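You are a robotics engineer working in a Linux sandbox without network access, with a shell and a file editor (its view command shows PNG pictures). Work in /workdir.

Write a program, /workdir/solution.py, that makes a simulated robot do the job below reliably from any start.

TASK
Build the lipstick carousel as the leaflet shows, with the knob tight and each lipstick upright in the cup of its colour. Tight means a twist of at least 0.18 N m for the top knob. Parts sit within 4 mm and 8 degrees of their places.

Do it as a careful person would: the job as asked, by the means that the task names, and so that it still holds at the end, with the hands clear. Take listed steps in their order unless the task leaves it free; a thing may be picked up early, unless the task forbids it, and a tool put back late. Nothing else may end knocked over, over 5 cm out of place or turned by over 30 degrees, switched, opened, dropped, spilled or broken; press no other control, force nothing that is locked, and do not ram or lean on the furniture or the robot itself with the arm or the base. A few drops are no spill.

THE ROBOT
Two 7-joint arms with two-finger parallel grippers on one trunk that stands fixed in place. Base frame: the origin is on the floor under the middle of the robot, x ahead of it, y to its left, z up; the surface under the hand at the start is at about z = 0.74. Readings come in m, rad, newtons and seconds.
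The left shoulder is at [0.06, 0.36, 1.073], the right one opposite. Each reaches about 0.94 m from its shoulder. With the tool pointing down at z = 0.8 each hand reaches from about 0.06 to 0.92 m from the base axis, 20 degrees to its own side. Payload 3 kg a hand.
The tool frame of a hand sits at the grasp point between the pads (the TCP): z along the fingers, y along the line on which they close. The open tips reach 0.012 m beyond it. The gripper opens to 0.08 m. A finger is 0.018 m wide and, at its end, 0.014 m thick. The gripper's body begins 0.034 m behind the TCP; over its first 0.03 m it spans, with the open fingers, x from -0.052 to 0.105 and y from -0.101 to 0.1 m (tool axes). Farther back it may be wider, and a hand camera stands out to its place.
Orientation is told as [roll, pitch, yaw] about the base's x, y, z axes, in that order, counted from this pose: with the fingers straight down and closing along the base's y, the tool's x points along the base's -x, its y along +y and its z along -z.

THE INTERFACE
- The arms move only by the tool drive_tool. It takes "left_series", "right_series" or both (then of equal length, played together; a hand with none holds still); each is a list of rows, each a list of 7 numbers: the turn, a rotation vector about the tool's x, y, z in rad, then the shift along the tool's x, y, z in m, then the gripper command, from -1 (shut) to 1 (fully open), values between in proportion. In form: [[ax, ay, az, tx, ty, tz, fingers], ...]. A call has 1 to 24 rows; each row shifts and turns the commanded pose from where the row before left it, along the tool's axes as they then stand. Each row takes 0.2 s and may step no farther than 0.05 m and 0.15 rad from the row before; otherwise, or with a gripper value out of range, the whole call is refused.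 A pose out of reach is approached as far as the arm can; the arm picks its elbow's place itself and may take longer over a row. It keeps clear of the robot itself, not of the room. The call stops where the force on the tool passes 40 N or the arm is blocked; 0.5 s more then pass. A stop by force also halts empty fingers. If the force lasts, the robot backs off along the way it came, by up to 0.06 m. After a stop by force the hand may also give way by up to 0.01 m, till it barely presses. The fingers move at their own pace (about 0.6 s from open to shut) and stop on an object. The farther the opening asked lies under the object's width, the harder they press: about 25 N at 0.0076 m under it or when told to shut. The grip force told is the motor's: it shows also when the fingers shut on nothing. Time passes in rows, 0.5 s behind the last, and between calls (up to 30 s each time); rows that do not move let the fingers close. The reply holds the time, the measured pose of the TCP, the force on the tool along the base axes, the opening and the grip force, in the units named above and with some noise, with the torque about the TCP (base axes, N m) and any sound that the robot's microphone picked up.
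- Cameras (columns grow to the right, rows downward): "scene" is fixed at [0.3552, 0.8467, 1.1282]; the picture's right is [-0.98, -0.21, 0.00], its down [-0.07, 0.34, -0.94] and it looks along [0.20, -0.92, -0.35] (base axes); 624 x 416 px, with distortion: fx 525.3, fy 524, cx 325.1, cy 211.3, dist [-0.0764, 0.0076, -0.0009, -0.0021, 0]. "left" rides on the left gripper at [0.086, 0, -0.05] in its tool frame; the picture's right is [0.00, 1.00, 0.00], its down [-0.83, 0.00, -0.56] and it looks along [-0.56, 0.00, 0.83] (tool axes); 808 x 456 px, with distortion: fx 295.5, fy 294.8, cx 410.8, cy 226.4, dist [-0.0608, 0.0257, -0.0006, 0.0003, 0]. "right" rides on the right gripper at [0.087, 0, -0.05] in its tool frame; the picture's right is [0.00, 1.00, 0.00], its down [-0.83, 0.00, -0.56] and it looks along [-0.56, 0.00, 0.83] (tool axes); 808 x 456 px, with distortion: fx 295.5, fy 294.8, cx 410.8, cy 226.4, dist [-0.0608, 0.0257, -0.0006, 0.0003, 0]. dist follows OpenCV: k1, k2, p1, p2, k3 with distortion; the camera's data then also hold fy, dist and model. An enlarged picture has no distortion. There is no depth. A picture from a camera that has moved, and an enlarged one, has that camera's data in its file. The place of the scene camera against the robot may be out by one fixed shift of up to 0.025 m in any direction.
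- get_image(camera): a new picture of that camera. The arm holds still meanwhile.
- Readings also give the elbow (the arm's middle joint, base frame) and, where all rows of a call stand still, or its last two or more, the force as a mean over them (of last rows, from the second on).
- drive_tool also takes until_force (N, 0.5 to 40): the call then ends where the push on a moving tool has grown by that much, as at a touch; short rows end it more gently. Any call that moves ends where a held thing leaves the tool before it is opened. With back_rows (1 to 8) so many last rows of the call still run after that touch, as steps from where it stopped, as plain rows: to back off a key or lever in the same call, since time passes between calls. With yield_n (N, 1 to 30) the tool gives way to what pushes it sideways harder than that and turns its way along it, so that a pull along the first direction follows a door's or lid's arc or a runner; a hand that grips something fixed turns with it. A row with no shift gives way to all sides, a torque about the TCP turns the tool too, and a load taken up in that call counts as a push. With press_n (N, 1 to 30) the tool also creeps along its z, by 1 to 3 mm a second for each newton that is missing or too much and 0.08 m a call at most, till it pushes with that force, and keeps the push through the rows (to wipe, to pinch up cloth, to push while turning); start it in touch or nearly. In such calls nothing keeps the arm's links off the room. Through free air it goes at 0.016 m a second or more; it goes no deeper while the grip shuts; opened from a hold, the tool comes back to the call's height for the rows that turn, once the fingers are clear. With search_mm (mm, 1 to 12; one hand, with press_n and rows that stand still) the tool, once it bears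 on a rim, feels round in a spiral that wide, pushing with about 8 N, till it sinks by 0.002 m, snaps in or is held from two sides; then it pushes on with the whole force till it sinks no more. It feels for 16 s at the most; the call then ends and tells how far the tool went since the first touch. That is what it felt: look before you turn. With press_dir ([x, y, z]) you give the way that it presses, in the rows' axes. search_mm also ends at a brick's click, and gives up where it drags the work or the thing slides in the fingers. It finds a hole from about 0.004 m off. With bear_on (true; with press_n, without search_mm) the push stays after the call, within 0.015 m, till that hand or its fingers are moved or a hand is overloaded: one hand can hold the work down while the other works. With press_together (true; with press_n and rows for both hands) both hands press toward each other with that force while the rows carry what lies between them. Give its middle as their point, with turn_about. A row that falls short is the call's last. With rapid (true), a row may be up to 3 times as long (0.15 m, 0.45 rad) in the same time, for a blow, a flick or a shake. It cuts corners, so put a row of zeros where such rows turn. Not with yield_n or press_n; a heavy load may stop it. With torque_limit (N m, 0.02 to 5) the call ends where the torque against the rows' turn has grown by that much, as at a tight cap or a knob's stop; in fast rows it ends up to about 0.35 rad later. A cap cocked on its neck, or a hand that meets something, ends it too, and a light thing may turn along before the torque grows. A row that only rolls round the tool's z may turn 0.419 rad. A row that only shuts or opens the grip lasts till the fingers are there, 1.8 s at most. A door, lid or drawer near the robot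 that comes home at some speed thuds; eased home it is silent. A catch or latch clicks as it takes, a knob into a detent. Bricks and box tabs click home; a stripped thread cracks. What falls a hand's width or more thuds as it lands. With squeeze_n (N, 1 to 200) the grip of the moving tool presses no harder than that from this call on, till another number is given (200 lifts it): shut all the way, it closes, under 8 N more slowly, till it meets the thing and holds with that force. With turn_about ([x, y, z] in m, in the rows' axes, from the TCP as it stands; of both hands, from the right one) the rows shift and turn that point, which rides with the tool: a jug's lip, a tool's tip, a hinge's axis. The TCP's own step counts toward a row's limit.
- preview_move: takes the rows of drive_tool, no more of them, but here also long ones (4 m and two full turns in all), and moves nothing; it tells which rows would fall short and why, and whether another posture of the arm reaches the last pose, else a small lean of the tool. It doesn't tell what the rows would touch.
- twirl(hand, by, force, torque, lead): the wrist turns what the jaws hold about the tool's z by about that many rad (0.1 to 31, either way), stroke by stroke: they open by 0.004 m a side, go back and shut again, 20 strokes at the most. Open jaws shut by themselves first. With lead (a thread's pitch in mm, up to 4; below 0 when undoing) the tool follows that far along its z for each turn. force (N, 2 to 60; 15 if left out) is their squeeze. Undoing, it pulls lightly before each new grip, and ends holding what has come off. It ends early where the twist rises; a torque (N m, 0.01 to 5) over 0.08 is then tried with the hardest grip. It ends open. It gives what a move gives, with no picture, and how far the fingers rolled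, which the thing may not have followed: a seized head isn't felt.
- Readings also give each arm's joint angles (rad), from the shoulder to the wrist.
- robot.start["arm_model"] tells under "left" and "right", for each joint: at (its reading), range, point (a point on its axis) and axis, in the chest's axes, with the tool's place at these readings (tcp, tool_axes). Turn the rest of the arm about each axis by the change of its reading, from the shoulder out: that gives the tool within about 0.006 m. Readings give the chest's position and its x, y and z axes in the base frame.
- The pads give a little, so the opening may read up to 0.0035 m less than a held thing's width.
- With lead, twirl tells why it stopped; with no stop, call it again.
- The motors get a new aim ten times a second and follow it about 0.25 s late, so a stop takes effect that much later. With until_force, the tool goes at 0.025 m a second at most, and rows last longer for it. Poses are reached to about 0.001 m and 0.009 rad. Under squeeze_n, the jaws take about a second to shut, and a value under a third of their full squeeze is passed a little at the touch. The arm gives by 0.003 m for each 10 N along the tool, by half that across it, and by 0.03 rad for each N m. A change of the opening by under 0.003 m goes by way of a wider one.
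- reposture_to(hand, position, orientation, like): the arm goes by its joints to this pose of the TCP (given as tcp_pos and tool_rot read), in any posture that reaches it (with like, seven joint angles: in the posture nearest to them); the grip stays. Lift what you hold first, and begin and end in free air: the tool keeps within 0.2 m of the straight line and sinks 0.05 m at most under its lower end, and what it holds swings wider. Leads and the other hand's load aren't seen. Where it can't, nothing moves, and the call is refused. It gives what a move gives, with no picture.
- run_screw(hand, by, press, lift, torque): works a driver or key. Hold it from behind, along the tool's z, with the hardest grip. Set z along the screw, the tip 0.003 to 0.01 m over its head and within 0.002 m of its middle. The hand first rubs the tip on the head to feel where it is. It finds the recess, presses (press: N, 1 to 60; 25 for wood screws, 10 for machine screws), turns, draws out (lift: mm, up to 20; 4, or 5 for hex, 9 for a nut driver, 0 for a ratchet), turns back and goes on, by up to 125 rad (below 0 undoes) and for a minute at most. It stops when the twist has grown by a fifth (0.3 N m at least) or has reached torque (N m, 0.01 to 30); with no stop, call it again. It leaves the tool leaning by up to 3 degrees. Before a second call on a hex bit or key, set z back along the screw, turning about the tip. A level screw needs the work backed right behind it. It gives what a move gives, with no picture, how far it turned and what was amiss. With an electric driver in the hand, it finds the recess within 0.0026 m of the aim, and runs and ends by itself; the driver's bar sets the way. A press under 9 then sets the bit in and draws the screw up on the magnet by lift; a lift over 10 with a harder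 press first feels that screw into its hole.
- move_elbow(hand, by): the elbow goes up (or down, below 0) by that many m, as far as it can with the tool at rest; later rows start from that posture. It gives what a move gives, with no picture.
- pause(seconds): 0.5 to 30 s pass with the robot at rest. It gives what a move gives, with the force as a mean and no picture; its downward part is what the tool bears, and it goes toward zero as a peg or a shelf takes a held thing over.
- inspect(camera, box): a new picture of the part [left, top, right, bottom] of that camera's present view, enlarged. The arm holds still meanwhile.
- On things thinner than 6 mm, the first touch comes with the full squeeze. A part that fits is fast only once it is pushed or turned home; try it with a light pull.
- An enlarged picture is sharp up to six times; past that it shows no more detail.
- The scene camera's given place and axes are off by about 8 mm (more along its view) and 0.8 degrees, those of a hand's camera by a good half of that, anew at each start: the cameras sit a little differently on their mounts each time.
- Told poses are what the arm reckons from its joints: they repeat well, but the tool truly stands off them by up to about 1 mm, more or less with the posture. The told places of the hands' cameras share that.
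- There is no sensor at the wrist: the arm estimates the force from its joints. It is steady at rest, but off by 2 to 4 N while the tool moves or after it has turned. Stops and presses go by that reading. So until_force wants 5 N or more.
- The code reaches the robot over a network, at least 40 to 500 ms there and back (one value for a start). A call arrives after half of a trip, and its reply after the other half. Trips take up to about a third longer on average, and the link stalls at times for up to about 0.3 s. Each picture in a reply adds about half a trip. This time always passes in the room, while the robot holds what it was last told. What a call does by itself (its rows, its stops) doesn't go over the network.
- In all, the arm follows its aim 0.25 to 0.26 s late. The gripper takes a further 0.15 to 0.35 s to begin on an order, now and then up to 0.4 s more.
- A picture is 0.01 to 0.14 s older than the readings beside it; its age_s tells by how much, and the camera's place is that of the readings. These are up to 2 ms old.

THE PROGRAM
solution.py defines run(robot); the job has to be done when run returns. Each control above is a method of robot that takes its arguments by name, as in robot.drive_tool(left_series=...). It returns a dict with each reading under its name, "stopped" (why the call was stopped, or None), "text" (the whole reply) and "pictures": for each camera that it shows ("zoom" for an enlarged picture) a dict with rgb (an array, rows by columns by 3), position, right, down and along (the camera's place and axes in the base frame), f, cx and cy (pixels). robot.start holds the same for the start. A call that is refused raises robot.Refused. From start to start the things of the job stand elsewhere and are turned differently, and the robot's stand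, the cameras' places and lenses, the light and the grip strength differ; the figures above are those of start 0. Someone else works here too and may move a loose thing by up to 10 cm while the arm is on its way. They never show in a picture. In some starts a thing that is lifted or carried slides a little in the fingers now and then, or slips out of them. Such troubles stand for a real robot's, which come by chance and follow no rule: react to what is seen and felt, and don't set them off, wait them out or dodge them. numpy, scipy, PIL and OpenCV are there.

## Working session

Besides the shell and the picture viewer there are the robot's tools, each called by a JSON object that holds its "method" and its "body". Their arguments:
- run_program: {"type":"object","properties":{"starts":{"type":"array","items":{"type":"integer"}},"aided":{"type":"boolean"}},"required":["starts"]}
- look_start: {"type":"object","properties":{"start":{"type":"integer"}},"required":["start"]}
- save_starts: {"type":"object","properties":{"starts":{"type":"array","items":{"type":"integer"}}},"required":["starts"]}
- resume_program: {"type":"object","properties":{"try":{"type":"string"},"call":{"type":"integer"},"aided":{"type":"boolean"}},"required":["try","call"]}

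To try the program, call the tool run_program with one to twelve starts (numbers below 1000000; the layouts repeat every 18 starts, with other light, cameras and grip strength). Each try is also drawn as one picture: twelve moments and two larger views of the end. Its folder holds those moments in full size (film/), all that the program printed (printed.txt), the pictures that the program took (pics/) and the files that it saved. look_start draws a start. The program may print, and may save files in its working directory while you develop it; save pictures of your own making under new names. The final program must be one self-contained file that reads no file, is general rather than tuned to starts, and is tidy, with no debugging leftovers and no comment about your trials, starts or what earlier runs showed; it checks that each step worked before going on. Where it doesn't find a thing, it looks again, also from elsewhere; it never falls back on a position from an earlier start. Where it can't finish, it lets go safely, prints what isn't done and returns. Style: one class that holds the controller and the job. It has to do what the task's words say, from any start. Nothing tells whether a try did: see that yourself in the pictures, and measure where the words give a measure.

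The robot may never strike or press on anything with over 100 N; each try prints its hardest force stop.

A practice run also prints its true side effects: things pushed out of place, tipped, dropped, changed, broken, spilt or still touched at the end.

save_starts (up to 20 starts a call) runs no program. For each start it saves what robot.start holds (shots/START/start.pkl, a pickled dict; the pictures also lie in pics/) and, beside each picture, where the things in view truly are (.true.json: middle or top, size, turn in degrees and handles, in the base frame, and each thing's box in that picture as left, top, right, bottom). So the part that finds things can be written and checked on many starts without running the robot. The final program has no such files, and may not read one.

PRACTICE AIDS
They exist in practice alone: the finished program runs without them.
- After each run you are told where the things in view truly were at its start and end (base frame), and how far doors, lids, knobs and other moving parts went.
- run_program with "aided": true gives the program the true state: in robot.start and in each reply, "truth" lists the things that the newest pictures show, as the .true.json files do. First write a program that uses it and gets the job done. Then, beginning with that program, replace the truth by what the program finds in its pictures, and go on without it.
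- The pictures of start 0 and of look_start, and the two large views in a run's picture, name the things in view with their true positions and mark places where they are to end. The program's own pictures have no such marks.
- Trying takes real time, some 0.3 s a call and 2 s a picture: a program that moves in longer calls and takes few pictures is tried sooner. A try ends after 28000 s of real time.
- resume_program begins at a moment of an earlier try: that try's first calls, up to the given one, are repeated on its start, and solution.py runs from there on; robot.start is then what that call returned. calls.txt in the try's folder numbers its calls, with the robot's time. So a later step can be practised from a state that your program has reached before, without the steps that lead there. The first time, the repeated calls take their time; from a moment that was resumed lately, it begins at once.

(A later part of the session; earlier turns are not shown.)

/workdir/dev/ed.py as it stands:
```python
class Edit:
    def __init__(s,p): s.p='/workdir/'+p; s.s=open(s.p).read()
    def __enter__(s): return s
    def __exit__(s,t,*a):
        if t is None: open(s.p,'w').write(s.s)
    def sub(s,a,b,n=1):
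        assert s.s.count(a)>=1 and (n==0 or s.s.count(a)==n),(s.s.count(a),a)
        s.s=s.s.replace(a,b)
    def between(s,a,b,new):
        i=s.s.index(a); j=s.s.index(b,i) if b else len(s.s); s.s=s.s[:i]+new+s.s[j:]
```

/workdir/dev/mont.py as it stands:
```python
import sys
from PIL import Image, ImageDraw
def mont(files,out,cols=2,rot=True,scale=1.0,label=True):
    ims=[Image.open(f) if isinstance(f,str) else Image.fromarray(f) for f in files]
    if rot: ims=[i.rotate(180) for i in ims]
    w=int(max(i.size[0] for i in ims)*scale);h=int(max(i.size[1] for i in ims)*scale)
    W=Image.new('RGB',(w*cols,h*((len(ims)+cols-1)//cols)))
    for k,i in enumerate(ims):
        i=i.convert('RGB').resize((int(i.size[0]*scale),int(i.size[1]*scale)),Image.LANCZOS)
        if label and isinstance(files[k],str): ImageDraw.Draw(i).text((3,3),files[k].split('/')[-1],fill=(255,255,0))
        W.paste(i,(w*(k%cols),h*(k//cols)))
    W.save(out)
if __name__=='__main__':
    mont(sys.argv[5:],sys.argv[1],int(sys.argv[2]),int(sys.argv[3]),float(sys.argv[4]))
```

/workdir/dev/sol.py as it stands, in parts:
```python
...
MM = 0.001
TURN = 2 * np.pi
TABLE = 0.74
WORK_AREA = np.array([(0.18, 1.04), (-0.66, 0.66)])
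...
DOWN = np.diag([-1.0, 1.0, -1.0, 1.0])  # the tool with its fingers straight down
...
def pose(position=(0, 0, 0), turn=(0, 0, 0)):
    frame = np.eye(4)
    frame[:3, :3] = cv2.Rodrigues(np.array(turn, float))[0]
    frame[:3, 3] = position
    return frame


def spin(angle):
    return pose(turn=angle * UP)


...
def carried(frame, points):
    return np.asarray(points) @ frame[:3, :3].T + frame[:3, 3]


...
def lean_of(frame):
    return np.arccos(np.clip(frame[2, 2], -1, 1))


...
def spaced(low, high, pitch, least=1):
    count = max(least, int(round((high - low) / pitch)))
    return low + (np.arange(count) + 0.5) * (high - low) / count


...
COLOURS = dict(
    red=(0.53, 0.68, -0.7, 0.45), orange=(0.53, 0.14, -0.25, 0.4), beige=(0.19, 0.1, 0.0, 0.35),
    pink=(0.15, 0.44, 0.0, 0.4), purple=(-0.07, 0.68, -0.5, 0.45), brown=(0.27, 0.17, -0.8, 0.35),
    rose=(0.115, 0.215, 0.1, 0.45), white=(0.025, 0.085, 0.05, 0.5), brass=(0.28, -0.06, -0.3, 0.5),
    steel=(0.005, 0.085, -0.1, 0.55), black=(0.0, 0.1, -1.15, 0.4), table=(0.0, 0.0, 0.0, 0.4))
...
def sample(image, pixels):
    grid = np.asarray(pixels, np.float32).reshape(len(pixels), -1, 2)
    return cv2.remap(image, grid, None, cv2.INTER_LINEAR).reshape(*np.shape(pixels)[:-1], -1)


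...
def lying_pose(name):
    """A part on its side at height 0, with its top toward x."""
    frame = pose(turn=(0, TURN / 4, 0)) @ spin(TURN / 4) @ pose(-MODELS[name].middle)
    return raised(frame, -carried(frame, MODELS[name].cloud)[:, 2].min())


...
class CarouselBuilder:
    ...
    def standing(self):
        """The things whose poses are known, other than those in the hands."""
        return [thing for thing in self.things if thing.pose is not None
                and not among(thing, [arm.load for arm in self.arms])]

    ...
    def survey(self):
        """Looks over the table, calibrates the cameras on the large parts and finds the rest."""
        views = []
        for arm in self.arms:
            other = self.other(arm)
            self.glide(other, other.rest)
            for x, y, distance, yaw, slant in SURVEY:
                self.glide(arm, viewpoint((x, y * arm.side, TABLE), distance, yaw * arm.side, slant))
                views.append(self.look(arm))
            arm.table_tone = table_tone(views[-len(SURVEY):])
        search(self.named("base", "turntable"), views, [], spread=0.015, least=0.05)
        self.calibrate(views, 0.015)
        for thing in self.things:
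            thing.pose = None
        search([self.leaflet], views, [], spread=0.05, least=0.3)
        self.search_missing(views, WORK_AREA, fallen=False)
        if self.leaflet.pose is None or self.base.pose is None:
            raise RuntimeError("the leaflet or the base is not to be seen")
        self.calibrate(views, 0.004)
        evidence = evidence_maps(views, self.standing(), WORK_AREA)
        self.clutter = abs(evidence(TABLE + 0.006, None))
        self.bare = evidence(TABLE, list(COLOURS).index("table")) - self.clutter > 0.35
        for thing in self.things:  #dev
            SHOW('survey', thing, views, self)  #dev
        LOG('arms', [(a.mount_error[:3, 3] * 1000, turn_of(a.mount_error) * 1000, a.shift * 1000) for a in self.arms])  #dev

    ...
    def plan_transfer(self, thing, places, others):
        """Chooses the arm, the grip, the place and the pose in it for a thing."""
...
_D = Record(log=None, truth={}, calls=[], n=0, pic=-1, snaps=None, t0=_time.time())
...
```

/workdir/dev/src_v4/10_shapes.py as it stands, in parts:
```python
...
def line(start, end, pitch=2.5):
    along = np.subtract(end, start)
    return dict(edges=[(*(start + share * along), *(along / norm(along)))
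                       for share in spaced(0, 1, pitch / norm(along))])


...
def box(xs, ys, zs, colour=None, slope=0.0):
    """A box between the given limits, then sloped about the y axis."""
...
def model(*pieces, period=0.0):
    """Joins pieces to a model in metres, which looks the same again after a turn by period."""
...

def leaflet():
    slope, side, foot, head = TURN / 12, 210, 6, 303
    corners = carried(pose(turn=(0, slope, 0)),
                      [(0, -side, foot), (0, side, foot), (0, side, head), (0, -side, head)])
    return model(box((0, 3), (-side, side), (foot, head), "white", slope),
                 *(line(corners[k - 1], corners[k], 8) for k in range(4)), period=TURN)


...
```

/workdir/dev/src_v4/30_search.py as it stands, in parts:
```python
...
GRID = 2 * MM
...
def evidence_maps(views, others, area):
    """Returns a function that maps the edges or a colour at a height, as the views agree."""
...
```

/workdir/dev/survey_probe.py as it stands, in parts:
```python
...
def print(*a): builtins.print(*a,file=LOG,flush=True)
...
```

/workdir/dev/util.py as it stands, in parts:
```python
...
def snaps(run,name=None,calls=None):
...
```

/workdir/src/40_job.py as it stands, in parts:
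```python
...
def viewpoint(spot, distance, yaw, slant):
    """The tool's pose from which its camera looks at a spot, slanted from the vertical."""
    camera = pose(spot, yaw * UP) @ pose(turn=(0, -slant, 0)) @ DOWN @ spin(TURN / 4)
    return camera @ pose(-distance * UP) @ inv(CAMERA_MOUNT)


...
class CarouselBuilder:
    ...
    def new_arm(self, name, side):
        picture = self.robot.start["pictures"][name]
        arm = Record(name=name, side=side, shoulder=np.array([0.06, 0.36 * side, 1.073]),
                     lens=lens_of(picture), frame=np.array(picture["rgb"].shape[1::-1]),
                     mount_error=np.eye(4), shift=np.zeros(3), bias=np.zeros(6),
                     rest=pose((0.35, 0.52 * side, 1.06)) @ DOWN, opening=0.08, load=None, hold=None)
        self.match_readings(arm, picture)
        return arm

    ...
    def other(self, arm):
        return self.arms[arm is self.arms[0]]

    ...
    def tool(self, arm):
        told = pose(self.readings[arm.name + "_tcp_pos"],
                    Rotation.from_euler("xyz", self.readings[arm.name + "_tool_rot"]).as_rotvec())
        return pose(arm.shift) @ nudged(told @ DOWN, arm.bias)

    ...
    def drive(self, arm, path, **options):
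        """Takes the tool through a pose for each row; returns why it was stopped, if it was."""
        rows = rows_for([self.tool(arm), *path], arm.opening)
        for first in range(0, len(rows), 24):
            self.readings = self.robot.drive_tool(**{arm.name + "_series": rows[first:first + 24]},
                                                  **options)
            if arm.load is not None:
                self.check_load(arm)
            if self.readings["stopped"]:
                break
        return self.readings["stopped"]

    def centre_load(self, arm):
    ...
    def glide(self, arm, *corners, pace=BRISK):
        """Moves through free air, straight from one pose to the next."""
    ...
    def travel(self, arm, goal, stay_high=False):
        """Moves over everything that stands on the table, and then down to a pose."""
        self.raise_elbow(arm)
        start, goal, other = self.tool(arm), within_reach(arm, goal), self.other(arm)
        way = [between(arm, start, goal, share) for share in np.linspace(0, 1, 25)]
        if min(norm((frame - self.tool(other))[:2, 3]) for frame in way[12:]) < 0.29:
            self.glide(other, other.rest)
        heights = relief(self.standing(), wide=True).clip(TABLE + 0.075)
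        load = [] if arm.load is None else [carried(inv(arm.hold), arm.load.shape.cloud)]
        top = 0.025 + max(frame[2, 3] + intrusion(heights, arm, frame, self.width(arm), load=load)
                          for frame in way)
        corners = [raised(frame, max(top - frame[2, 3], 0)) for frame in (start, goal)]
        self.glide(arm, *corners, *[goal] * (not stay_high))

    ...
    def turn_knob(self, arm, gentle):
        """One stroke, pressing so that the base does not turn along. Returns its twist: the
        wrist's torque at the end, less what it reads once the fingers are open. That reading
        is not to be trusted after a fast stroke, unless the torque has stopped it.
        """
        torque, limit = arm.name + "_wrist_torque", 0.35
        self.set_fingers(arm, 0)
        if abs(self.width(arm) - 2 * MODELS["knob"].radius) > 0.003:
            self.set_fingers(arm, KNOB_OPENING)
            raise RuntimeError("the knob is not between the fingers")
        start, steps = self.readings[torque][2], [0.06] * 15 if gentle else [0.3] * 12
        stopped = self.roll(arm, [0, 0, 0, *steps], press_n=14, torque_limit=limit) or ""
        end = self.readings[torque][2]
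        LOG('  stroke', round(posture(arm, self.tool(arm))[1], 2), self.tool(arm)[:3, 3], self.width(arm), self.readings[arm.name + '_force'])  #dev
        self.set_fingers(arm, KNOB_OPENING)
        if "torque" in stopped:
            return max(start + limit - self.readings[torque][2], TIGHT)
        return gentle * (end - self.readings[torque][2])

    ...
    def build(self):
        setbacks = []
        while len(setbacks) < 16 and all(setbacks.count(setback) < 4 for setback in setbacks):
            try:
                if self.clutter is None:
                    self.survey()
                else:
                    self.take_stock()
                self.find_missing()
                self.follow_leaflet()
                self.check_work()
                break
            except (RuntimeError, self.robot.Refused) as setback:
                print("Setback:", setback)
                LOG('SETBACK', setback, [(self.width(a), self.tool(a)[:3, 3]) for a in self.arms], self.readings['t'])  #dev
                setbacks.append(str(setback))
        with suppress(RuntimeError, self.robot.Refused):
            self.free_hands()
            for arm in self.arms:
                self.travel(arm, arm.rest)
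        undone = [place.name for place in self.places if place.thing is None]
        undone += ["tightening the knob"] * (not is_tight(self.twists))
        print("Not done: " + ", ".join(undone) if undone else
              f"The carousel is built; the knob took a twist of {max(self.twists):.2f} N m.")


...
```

View /workdir/my/a.png

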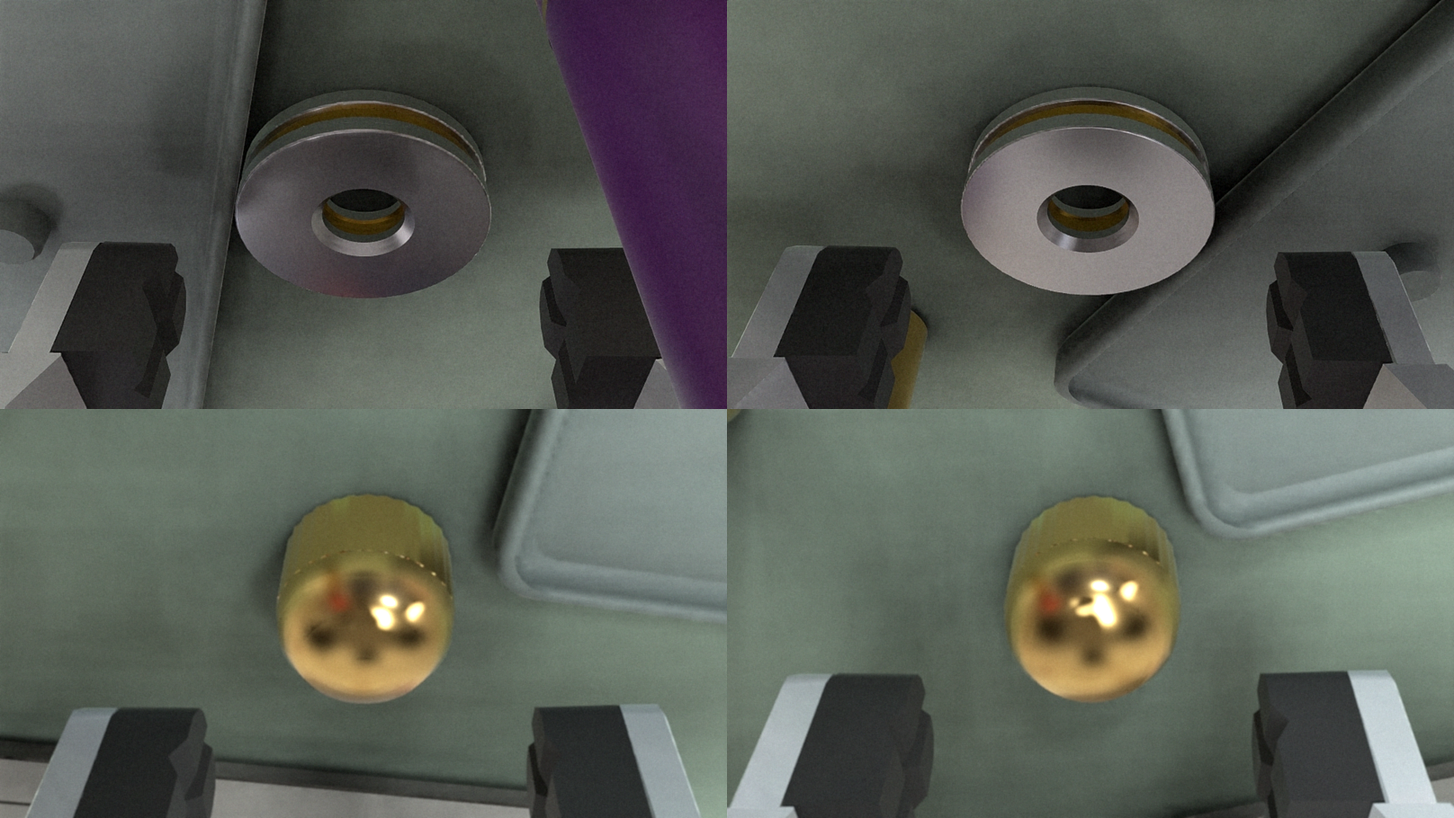

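```bash
cd /workdir && sed -n 1,60p src/30_search.py; sed -n 125,160p src/35_plan.py; cd dev; cat > m1.py <<'E'
from util import *
ims=[]
for run,c,spot in (('024_start56',183,(.558,.252)),('024_start59',223,(.757,.214))):
  for n,nm,job,a in snaps(run,'search_missing'):
    views,area=a; break
  for n,nm,job2,a in snaps(run,'track'):
    break
  job2.arms[0].load=job2.arms[1].load=None
  for v in views: v.arm=job2.arms[v.arm.side<0]
  ev=evidence_maps(views,job2.standing(),WORK_AREA)
  cl=abs(ev(TABLE+.006,None)); tb=ev(TABLE,list(COLOURS).index('table'))
  print(cl.shape)
  u=(np.array(spot)-WORK_AREA[:,0])/GRID
  for m in (cl,tb):
    im=cv2.getRectSubPix(np.float32(m),(160,110),tuple(map(float,u)))
    im=cv2.resize(np.uint8(im.clip(0,1)*255),None,fx=4,fy=4,interpolation=0); ims.append(np.dstack([im]*3))
mont(ims,'my/a.png',2,False,1)
E
python m1.py
```

```text
# ----------------------------------------------------------------------- finding things

GRID = 2 * MM


def tinted(view, tint):
    """A picture of how well each pixel suits a colour of the models, from 0 to 255."""
    if not view.tints:
        tones = tone(cv2.resize(view.rgb, None, fx=0.5, fy=0.5)) - view.arm.table_tone
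        view.tints = [np.uint8(255 * likeness(tones, k)) for k in range(len(COLOURS))]
    return cv2.resize(view.tints[tint], view.rgb.shape[1::-1])


def evidence_maps(views, others, area):
    """Returns a function that maps the edges or a colour at a height, as the views agree."""
    xs, ys = np.meshgrid(*(np.arange(low, high, GRID) for low, high in area))
    size, coarse = xs.shape[::-1], np.dstack([xs, ys, 0 * xs])[2::5, 2::5]

    def from_above(view, image, z):
        plane = [[GRID, 0, area[0][0]], [0, GRID, area[1][0]], [0, 0, z], [0, 0, 1]]
        return cv2.warpPerspective(image, view.lens @ inv(camera_of(view))[:3] @ plane, size,
                                   flags=cv2.INTER_LINEAR | cv2.WARP_INVERSE_MAP)

    @cache
    def trust(index, z):
        view, points = views[index], coarse.reshape(-1, 3) + z * UP
        eye = camera_of(view)[:3, 3]
        seen = sample(view.rgb, project(view, coarse + z * UP)[0]).any(2).ravel()
        for screen in view.screens + [other for other in others if other.name == "leaflet"]:
            seen[seen] = ~hidden_by(screen.shape, screen.pose, points[seen], eye, 0)
        weight = seen / (1 + (norm((points - eye)[:, :2], axis=1) / 0.3) ** 2)
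        return weight.reshape(coarse.shape[:2]).astype(np.float32)

    @cache
    def evidence(z, tint):
        total, weights = 0, 0.1
        for index, view in enumerate(views):
            if tint is None:
                field = edge_field(from_above(view, view.rgb, z))
                value = (field[..., 0] + 1j * field[..., 1]) / (field[..., 2] + 1)
            else:
                value = from_above(view, tinted(view, tint), z) / np.float32(255)
            weight = cv2.resize(trust(index, z), size)
            total, weights = total + weight * value, weights + weight
        return total / weights if tint is None else np.float16(total / weights)

    return evidence


def likelihood(shape, rest, evidence, stride):
    """Maps how well a model in a resting pose suits the evidence at each place of the area."""
    ways, edges = shape.edges[:, 3:] @ rest[:3, :3].T, carried(rest, shape.edges[:, :3])
    level = (abs(ways[:, 2]) < 0.1) & (edges[:, 2] > TABLE + 3 * MM)
    level &= ~hidden_by(shape, rest, edges, 100 * UP, -0.6 * MM)
    cores = carried(rest, shape.skin[:, :3] - 2 * MM * shape.skin[:, 3:6])
    probes = [(edges[k], None, -complex(ways[k, 0], -ways[k, 1]) ** 2)
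              for k in np.flatnonzero(level)[::level.sum() // 40 + 1]]
    probes += [(cores[k], int(shape.skin[k, 6]), 1.0)
               for k in range(0, len(cores), len(cores) // 50 + 1)]
    total = None
    return grip.width + 0.007


def fall_height(heights, arm, tool, grip):
    """How far above its seat a thing has to be let go for the hand to keep clear."""
    opening = release_opening(grip)
    return max(intrusion(heights, arm, tool, opening) > 0 and
               intrusion(heights, arm, tool, opening, 3), 0)


def cheapest(options):
    """Each option yields its costs one by one and returns a plan; only the leading one is
    worked on. The result's cost is infinite where no option is possible.
    """
    queue = [(0, number, option) for number, option in enumerate(options)]
    while queue[0][0] < np.inf:
        cost, number, option = heappop(queue)
        try:
            heappush(queue, (cost + next(option), number, option))
        except StopIteration as end:
            return Record(cost=cost, **end.value)
    return Record(cost=np.inf)


def free_spot(thing, others, bare):
    """A bare spot on the table, with room for a hand and in easy reach."""
    spots = np.array(list(product(*(spaced(*limits, 0.01) for limits in WORK_AREA))))
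    heights = relief([other for other in others if other is not thing]) - TABLE
    room = [cv2.distanceTransform(np.uint8(heights < level), cv2.DIST_L2, 3)[cells(spots)] / need
            for level, need in ((0, 70), (0.04, 130), (0.1, 220))]
    room.append(sample(cv2.distanceTransform(np.uint8(bare), cv2.DIST_L2, 3),
                       (spots - WORK_AREA[:, 0]) / GRID)[:, 0] * GRID / 0.05)
    handy = (0.55, np.copysign(0.3, thing.pose[1, 3]))
    merit = np.min(room, axis=0).clip(max=1) - 0.6 * norm(spots - handy, axis=1)
    return pose((*spots[np.argmax(merit)], TABLE))
(660, 431)
(660, 431)
```

View /workdir/my/a.png

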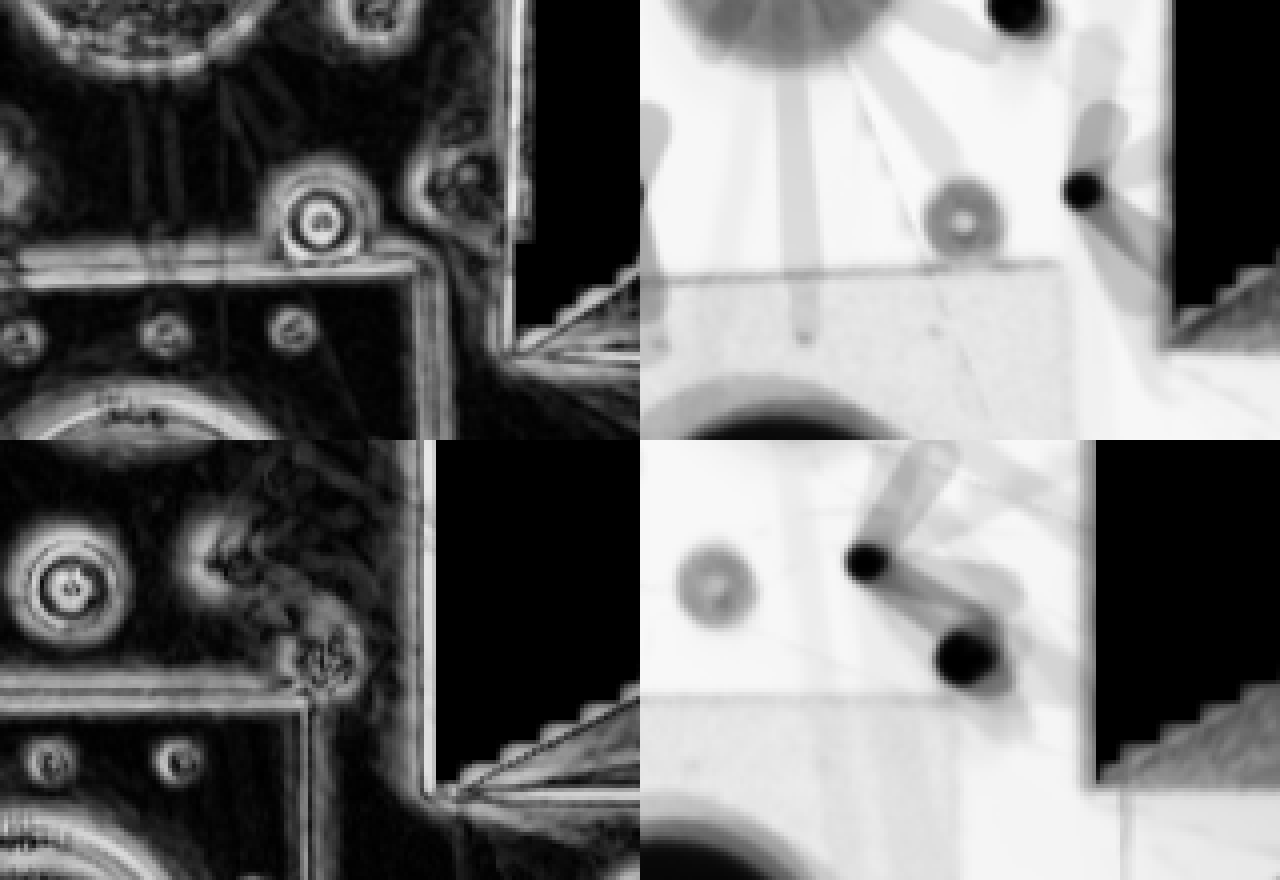

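```bash
cd /workdir/dev; cat > m2.py <<'E'
from util import *
import io
old=sol.clutter_cost
def new(clutter, tool, opening):
    tips = carried(tool, [(x, side * (opening / 2 + y), 0.012) for side in (-1, 1)
                          for x in spaced(-0.014, 0.014, GRID) for y in spaced(-0.002, 0.02, GRID)])
    edges = sample(clutter, (tips[:, :2] - WORK_AREA[:, 0]) / GRID)
    return (9 * np.mean(edges ** 2)+4*edges.max()**4) * (tips[:, 2].min() < TABLE + 0.014)
def one(run):
  ims=[]
  for n,nm,job,a in snaps(run,'search_missing'):
    views,area=a; break
  first=True; done=set()
  for n,nm,job,a in snaps(run,'track'):
    sol._D.log=io.StringIO()
    if first:
      for v in views: v.arm=job.arms[v.arm.side<0]
      ev=evidence_maps(views,job.standing(),WORK_AREA); cl=abs(ev(TABLE+.006,None)); first=False
    job.clutter=cl; st=job.step
    if st is None or a[0].load is None or st.thing.name not in('bearing','washer','knob','sleeve'): continue
    key=(st.thing.name,*np.round(st.origin[:2,3],2))
    if key in done: continue
    done.add(key); t=st.thing; t.pose=st.origin; t.failures=[]; a[0].load=None
    u=(t.pose[:2,3]-WORK_AREA[:,0])/GRID
    im=cv2.getRectSubPix(np.float32(cl),(61,61),tuple(map(float,u)))
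    im=np.dstack([cv2.resize(np.uint8(im.clip(0,1)*255),None,fx=3,fy=3)]*3); txt=[]; P=[]
    for f,col in ((old,(255,0,0)),(new,(0,255,0))):
      sol.clutter_cost=f
      p=job.plan_transfer(t,[st.place],job.standing()); T=t.pose@p.approach; P.append(T)
      for s in (-1,1):
        q=carried(T,[(x,s*(p.opening/2+y),.012) for x,y in ((-.009,0),(.009,0),(.009,.0155),(-.009,.0155))])[:,:2]
        cv2.polylines(im,[np.int32(((q-t.pose[:2,3])/GRID+30.5)*3)],True,col,1)
      txt.append(f'{p.arm.name[0]} {p.cost:.1f} {np.degrees(lean_of(T@DOWN)):.0f} {p.opening*1000:.0f}')
    for k,s in enumerate([run[-2:]+t.name]+txt): cv2.putText(im,s,(2,12+k*12),0,.4,(255,255,0))
    ims.append(im)
  return ims
from multiprocessing import Pool
ims=sum(Pool(2).map(one,sys.argv[1:],1),[])
mont(ims,'my/a.png',8,False,1)
E
time python m2.py $(cd ../runs; ls -d 024_*)
```

```text
real	2m13.076s
user	4m12.737s
sys	0m1.017s
```

View /workdir/my/a.png

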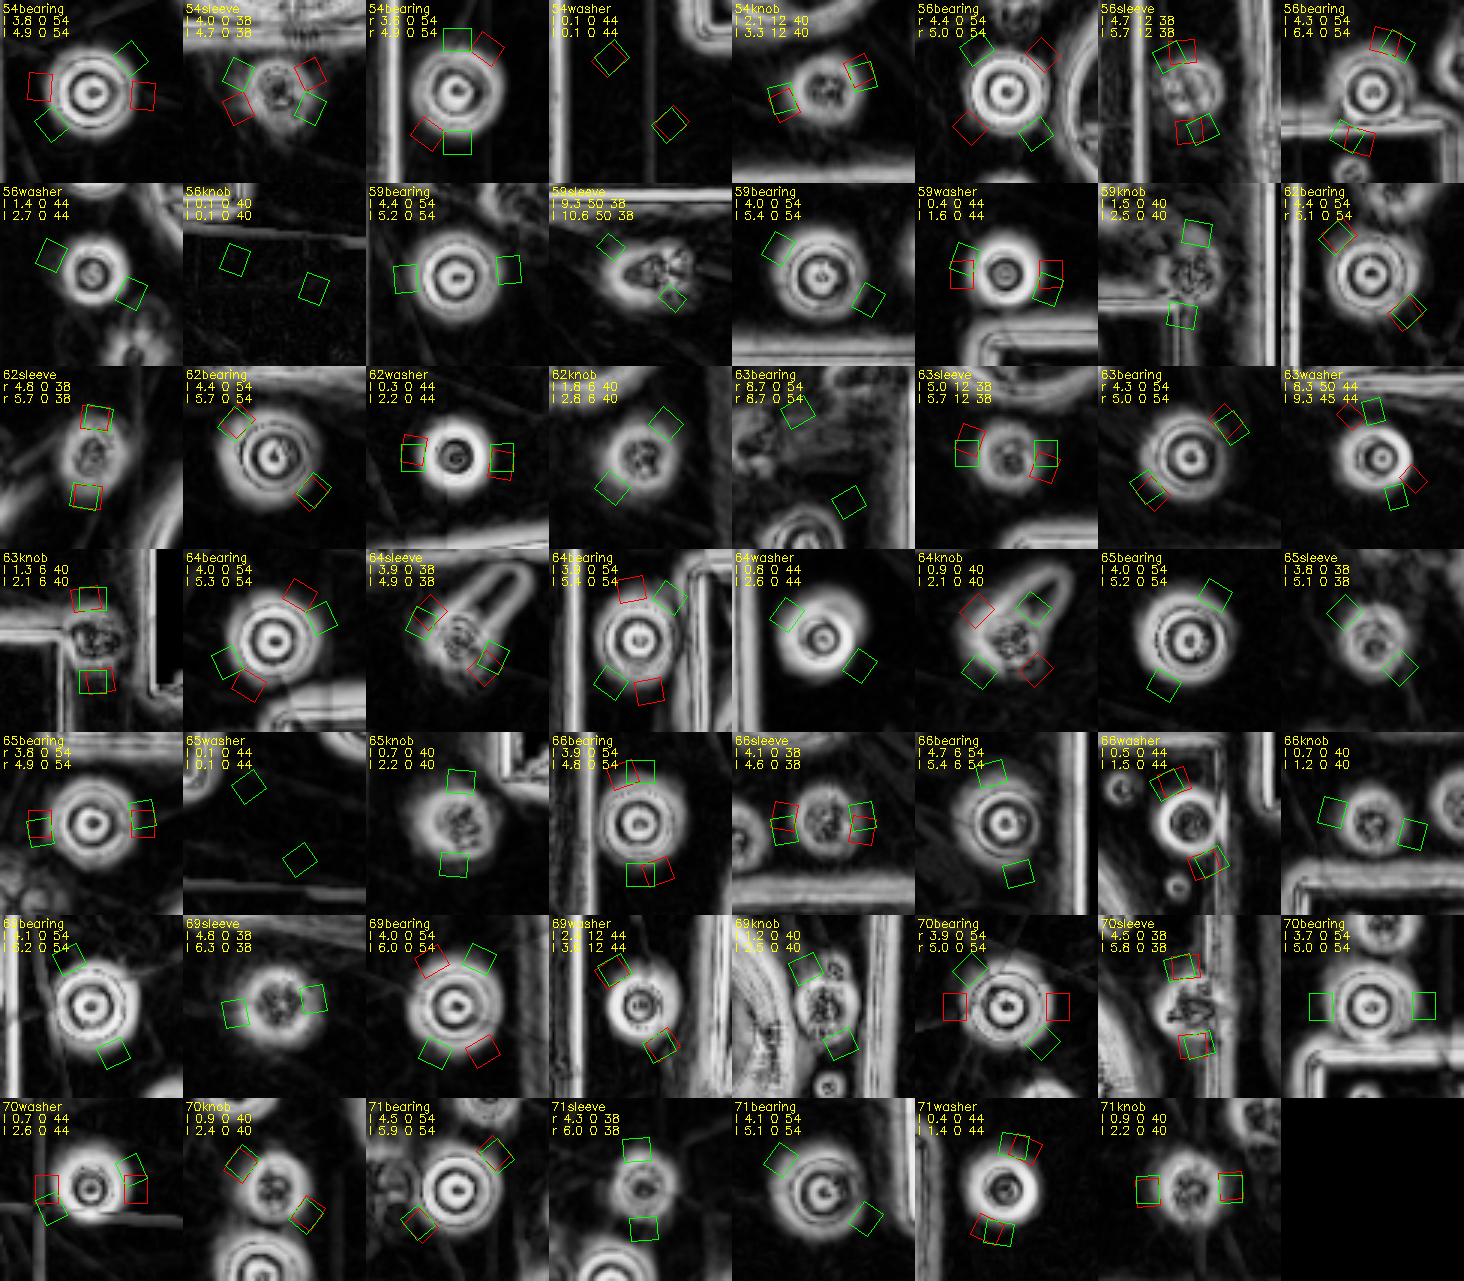

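```bash
cd /workdir/dev && cat > e.py <<'E'
from ed import *
with Edit('src/40_job.py') as e:
    e.sub('''            if self.readings["stopped"]:
                break
        return self.readings["stopped"]
''','''            short = norm((path[:first + 24][-1] - self.tool(arm))[:3, 3]) > 0.03
            if short or self.readings["stopped"]:
                return self.readings["stopped"] or "it falls short of its pose"
        return ""
''')
    e.sub('torque_limit=limit) or ""','torque_limit=limit)')
    e.sub('''< 0.29:
            self.glide(other, other.rest)
''','''< 0.29:
            farther = max(other.side * (goal - other.rest)[1, 3] + 0.29, 0)
            self.glide(other, pose((0, other.side * farther, 0)) @ other.rest)
''')
    e.sub("len(setbacks) < 16 and all(setbacks.count(setback) < 4","len(setbacks) < 20 and all(setbacks.count(setback) < 6")
E
python e.py; cd ..; ./build.sh; cat dev/fake.py; awk 'length>100 && !/#dev$/ {print FILENAME": "FNR": "$0}' src/*.py
```

```text
"kinematic stand-in that checks the program's flow; vision is stubbed with stored poses"
from util import *
det=pickle.load(open('my/det.pkl','rb'))
class Fake:
    replaying=True
    class Refused(Exception): pass
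    def __init__(s):
        s.start=pickle.load(open('shots/0/start.pkl','rb')); s.r=dict(s.start); s.t=0; s.pics=0
        s.T={h:pose(s.r[h+'_tcp_pos'],Rotation.from_euler('xyz',s.r[h+'_tool_rot']).as_rotvec())@DOWN for h in('left','right')}
    def rep(s,**k):
        for h,T in s.T.items(): s.r[h+'_tcp_pos']=T[:3,3].tolist(); s.r[h+'_tool_rot']=Rotation.from_matrix((T@DOWN)[:3,:3]).as_euler('xyz').tolist()
        return {**s.r,'t':round(s.t,1),'text':'','pictures':{},'stopped':None,**k}
    def drive_tool(s,**k):
        json.dumps(k)
        for h in s.T:
            rows=k.get(h+'_series')
            if rows is None: continue
            assert 1<=len(rows)<=24,len(rows)
            for r in rows:
                roll=norm(r[:2])+norm(r[3:6])==0
                assert norm(r[:3])<=(0.419 if roll else 0.15) and norm(r[3:6])<=0.05 and abs(r[6])<=1,r
                s.T[h]=s.T[h]@pose(r[3:6],r[:3]); s.t+=.2
            w=(r[6]+1)*.04
            if w==0 and s.r[h+'_grip_force']<5: s.r[h+'_grip_width']=grip_on(s.job.step.thing).width
            elif w: s.r[h+'_grip_width']=w
            s.r[h+'_grip_force']=25*(w==0)
        s.t+=.7; s.tw=0.3*('press_n' in k)
        return s.rep(left_wrist_torque=[0,0,s.tw],right_wrist_torque=[0,0,s.tw])
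    def preview_move(s,**k):
        rows=np.array(list(k.values())[0]); assert len(rows)<=24 and norm(rows[:,:3],axis=1).sum()<12 and norm(rows[:,3:6],axis=1).sum()<4; s.t+=.3; return s.rep()
    def move_elbow(s,**k): return s.rep()
    def pause(s,seconds): s.t+=seconds; return s.rep(left_wrist_torque=[0,0,s.tw],right_wrist_torque=[0,0,s.tw])
    def pic(s,c):
        C=s.T[c]@CAMERA_MOUNT; s.pics+=1; return {**s.start['pictures'][c],'position':C[:3,3],'right':C[:3,0],'down':C[:3,1],'along':C[:3,2]}
    def get_image(s,camera): return s.rep(pictures={camera:s.pic(camera)})
    def inspect(s,camera,box): json.dumps(box); assert 0<=box[0]<box[2]<=808 and 0<=box[1]<box[3]<=456,box; return s.rep(pictures={'zoom':s.pic(camera)})
def one(f):
    robot=Fake(); robot.job=job=CarouselBuilder(robot); T=det[f][1]
    P={id(t):(p if p is not None else pose((0.925,0.333,0.74))) for t,(n,p) in zip(job.things,T)}
    def search(wanted,*a,**k):
        for t in wanted:
            if id(t) in P: t.pose=P[id(t)].copy()
    lose=job.lose
    def lose2(t): P[id(t)]=raised(t.pose,.003); lose(t)
    job.lose=lose2
    arms,V,TR=load(f)
    for n in arms: vars(arms[n]).update(vars(det[f][0][n]))
    sol.evidence_maps=lambda v,o,a: evidence_maps(V,o,a)
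    sol.search=search; sol.fit=sol.turn_to_fit=sol.SHOW=lambda *a,**k:None; sol.match=lambda *a:Record(score=1,shown=1,edge=1,colour=1)
    out=[]
    sol.LOG=lambda *a: out.append(' '.join(map(sol._fmt,a))) if a[0] in('==','SETBACK','corner','  swing') else None
    t0=time.time(); job.build(); print(f'--- layout {num(f)%18} t={robot.t:.0f} pics={robot.pics} cpu={time.time()-t0:.0f}\n'+'\n'.join(l for l in out if len(sys.argv)==2 or 'ASIDE' in l or l[0]=='c' and float(l.split()[-1])>6 or l[0]=='=' and float(l.split('t ')[-1].split()[0])>6 or 'SETB' in l or 'swing' in l),flush=True)
if __name__=='__main__':
    from multiprocessing import Pool
    Pool(2).map(one,[f for f in FILES if len(sys.argv)<2 or str(num(f)%18) in sys.argv],1)
src/10_shapes.py: 110:     half = [(24, 0), (30.9, 0), (30.9, 34), (30.3, 37.1), (28.6, 39.7), (26, 41.4), (23, 42), (0, 42)]
src/10_shapes.py: 113:                    for y in (-2, 2) for (x, z), (next_x, next_z) in pairwise(half)), period=TURN / 2)
src/40_job.py: 66:                      rest=pose((0.35, 0.52 * side, 1.06)) @ DOWN, opening=0.08, load=None, hold=None)
src/40_job.py: 75:             return Record(name=name, carrier=carrier, depth=depth * MM, slide=slide * MM, thing=None,
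src/40_job.py: 258:                 self.glide(arm, viewpoint((x, y * arm.side, TABLE), distance, yaw * arm.side, slant))
src/40_job.py: 473:             place.seats = [spin(outward + angle) @ lying_pose(thing.name) for angle in (-0.4, 0, 0.4)]
```

```bash
cd /workdir/dev && cat > e.py <<'E'
from ed import *
with Edit('src/10_shapes.py') as e:
    e.between("    half = [(24, 0)","\n\ndef leaflet",'''    half = [(24, 0), (30.9, 0), (30.9, 34), (30.3, 37.1), (28.6, 39.7), (26, 41.4), (23, 42),
            (0, 42)]
    edges = [line((side * x, y, z), (side * next_x, y, next_z))
             for side, y in product((-1, 1), (-2, 2)) for (x, z), (next_x, next_z) in pairwise(half)]
    return model(box((-31, 31), (-2, 2), (0, 42), "white"), *edges, period=TURN / 2)
''')
    e.sub('''             for side, y in product((-1, 1), (-2, 2)) for (x, z), (next_x, next_z) in pairwise(half)]''','''             for side in (-1, 1) for y in (-2, 2) for (x, z), (next_x, next_z) in pairwise(half)]''')
with Edit('src/40_job.py') as e:
    e.sub('''bias=np.zeros(6),
                     rest=pose((0.35, 0.52 * side, 1.06)) @ DOWN, opening=0.08, load=None, hold=None)''','''bias=np.zeros(6), opening=0.08,
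                     rest=pose((0.35, 0.52 * side, 1.06)) @ DOWN, load=None, hold=None)''')
    e.sub('''slide=slide * MM, thing=None,
                          seats=[seat @ spin(k * TURN / turns) for k in range(turns)])''','''slide=slide * MM,
                          seats=[seat @ spin(k * TURN / turns) for k in range(turns)], thing=None)''')
    e.sub('''                self.glide(arm, viewpoint((x, y * arm.side, TABLE), distance, yaw * arm.side, slant))
''','''                spot = x, y * arm.side, TABLE
                self.glide(arm, viewpoint(spot, distance, yaw * arm.side, slant))
''')
    e.sub("[spin(outward + angle) @ lying_pose(thing.name) for angle in (-0.4, 0, 0.4)]","[spin(outward + yaw) @ lying_pose(thing.name) for yaw in (-0.4, 0, 0.4)]")
E
python e.py; cd ..; ./build.sh; awk 'length>100 && !/#dev$/ {print FILENAME": "FNR": "$0}' src/*.py; cd dev; time python fake.py 2 15 2>&1 | cut -c1-160 | tail -20
```

```text
The carousel is built; the knob took a twist of 0.30 N m.
--- layout 15 t=681 pics=123 cpu=21
  swing -1.571 0.114
The carousel is built; the knob took a twist of 0.30 N m.
--- layout 2 t=750 pics=133 cpu=62
corner bearing 9.842
== bearing 40 left 4.3 0.0536 (0.3295 0.8659) [   0.    0. -135.] (ASIDE [0.5450 0.5750 0.7400] 0)
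corner knob inf
== knob 80.9 left 3.9 0.04 (0.5004 -1.738) [ 6.  0. 35.] (ASIDE [0.6750 0.5550 0.7400] 0)
corner washer 7.02
  swing -1.571 0.7871
  swing -1.571 0.6562
  swing -1.571 0.6562
real	1m3.143s
user	1m23.242s
sys	0m0.637s
```

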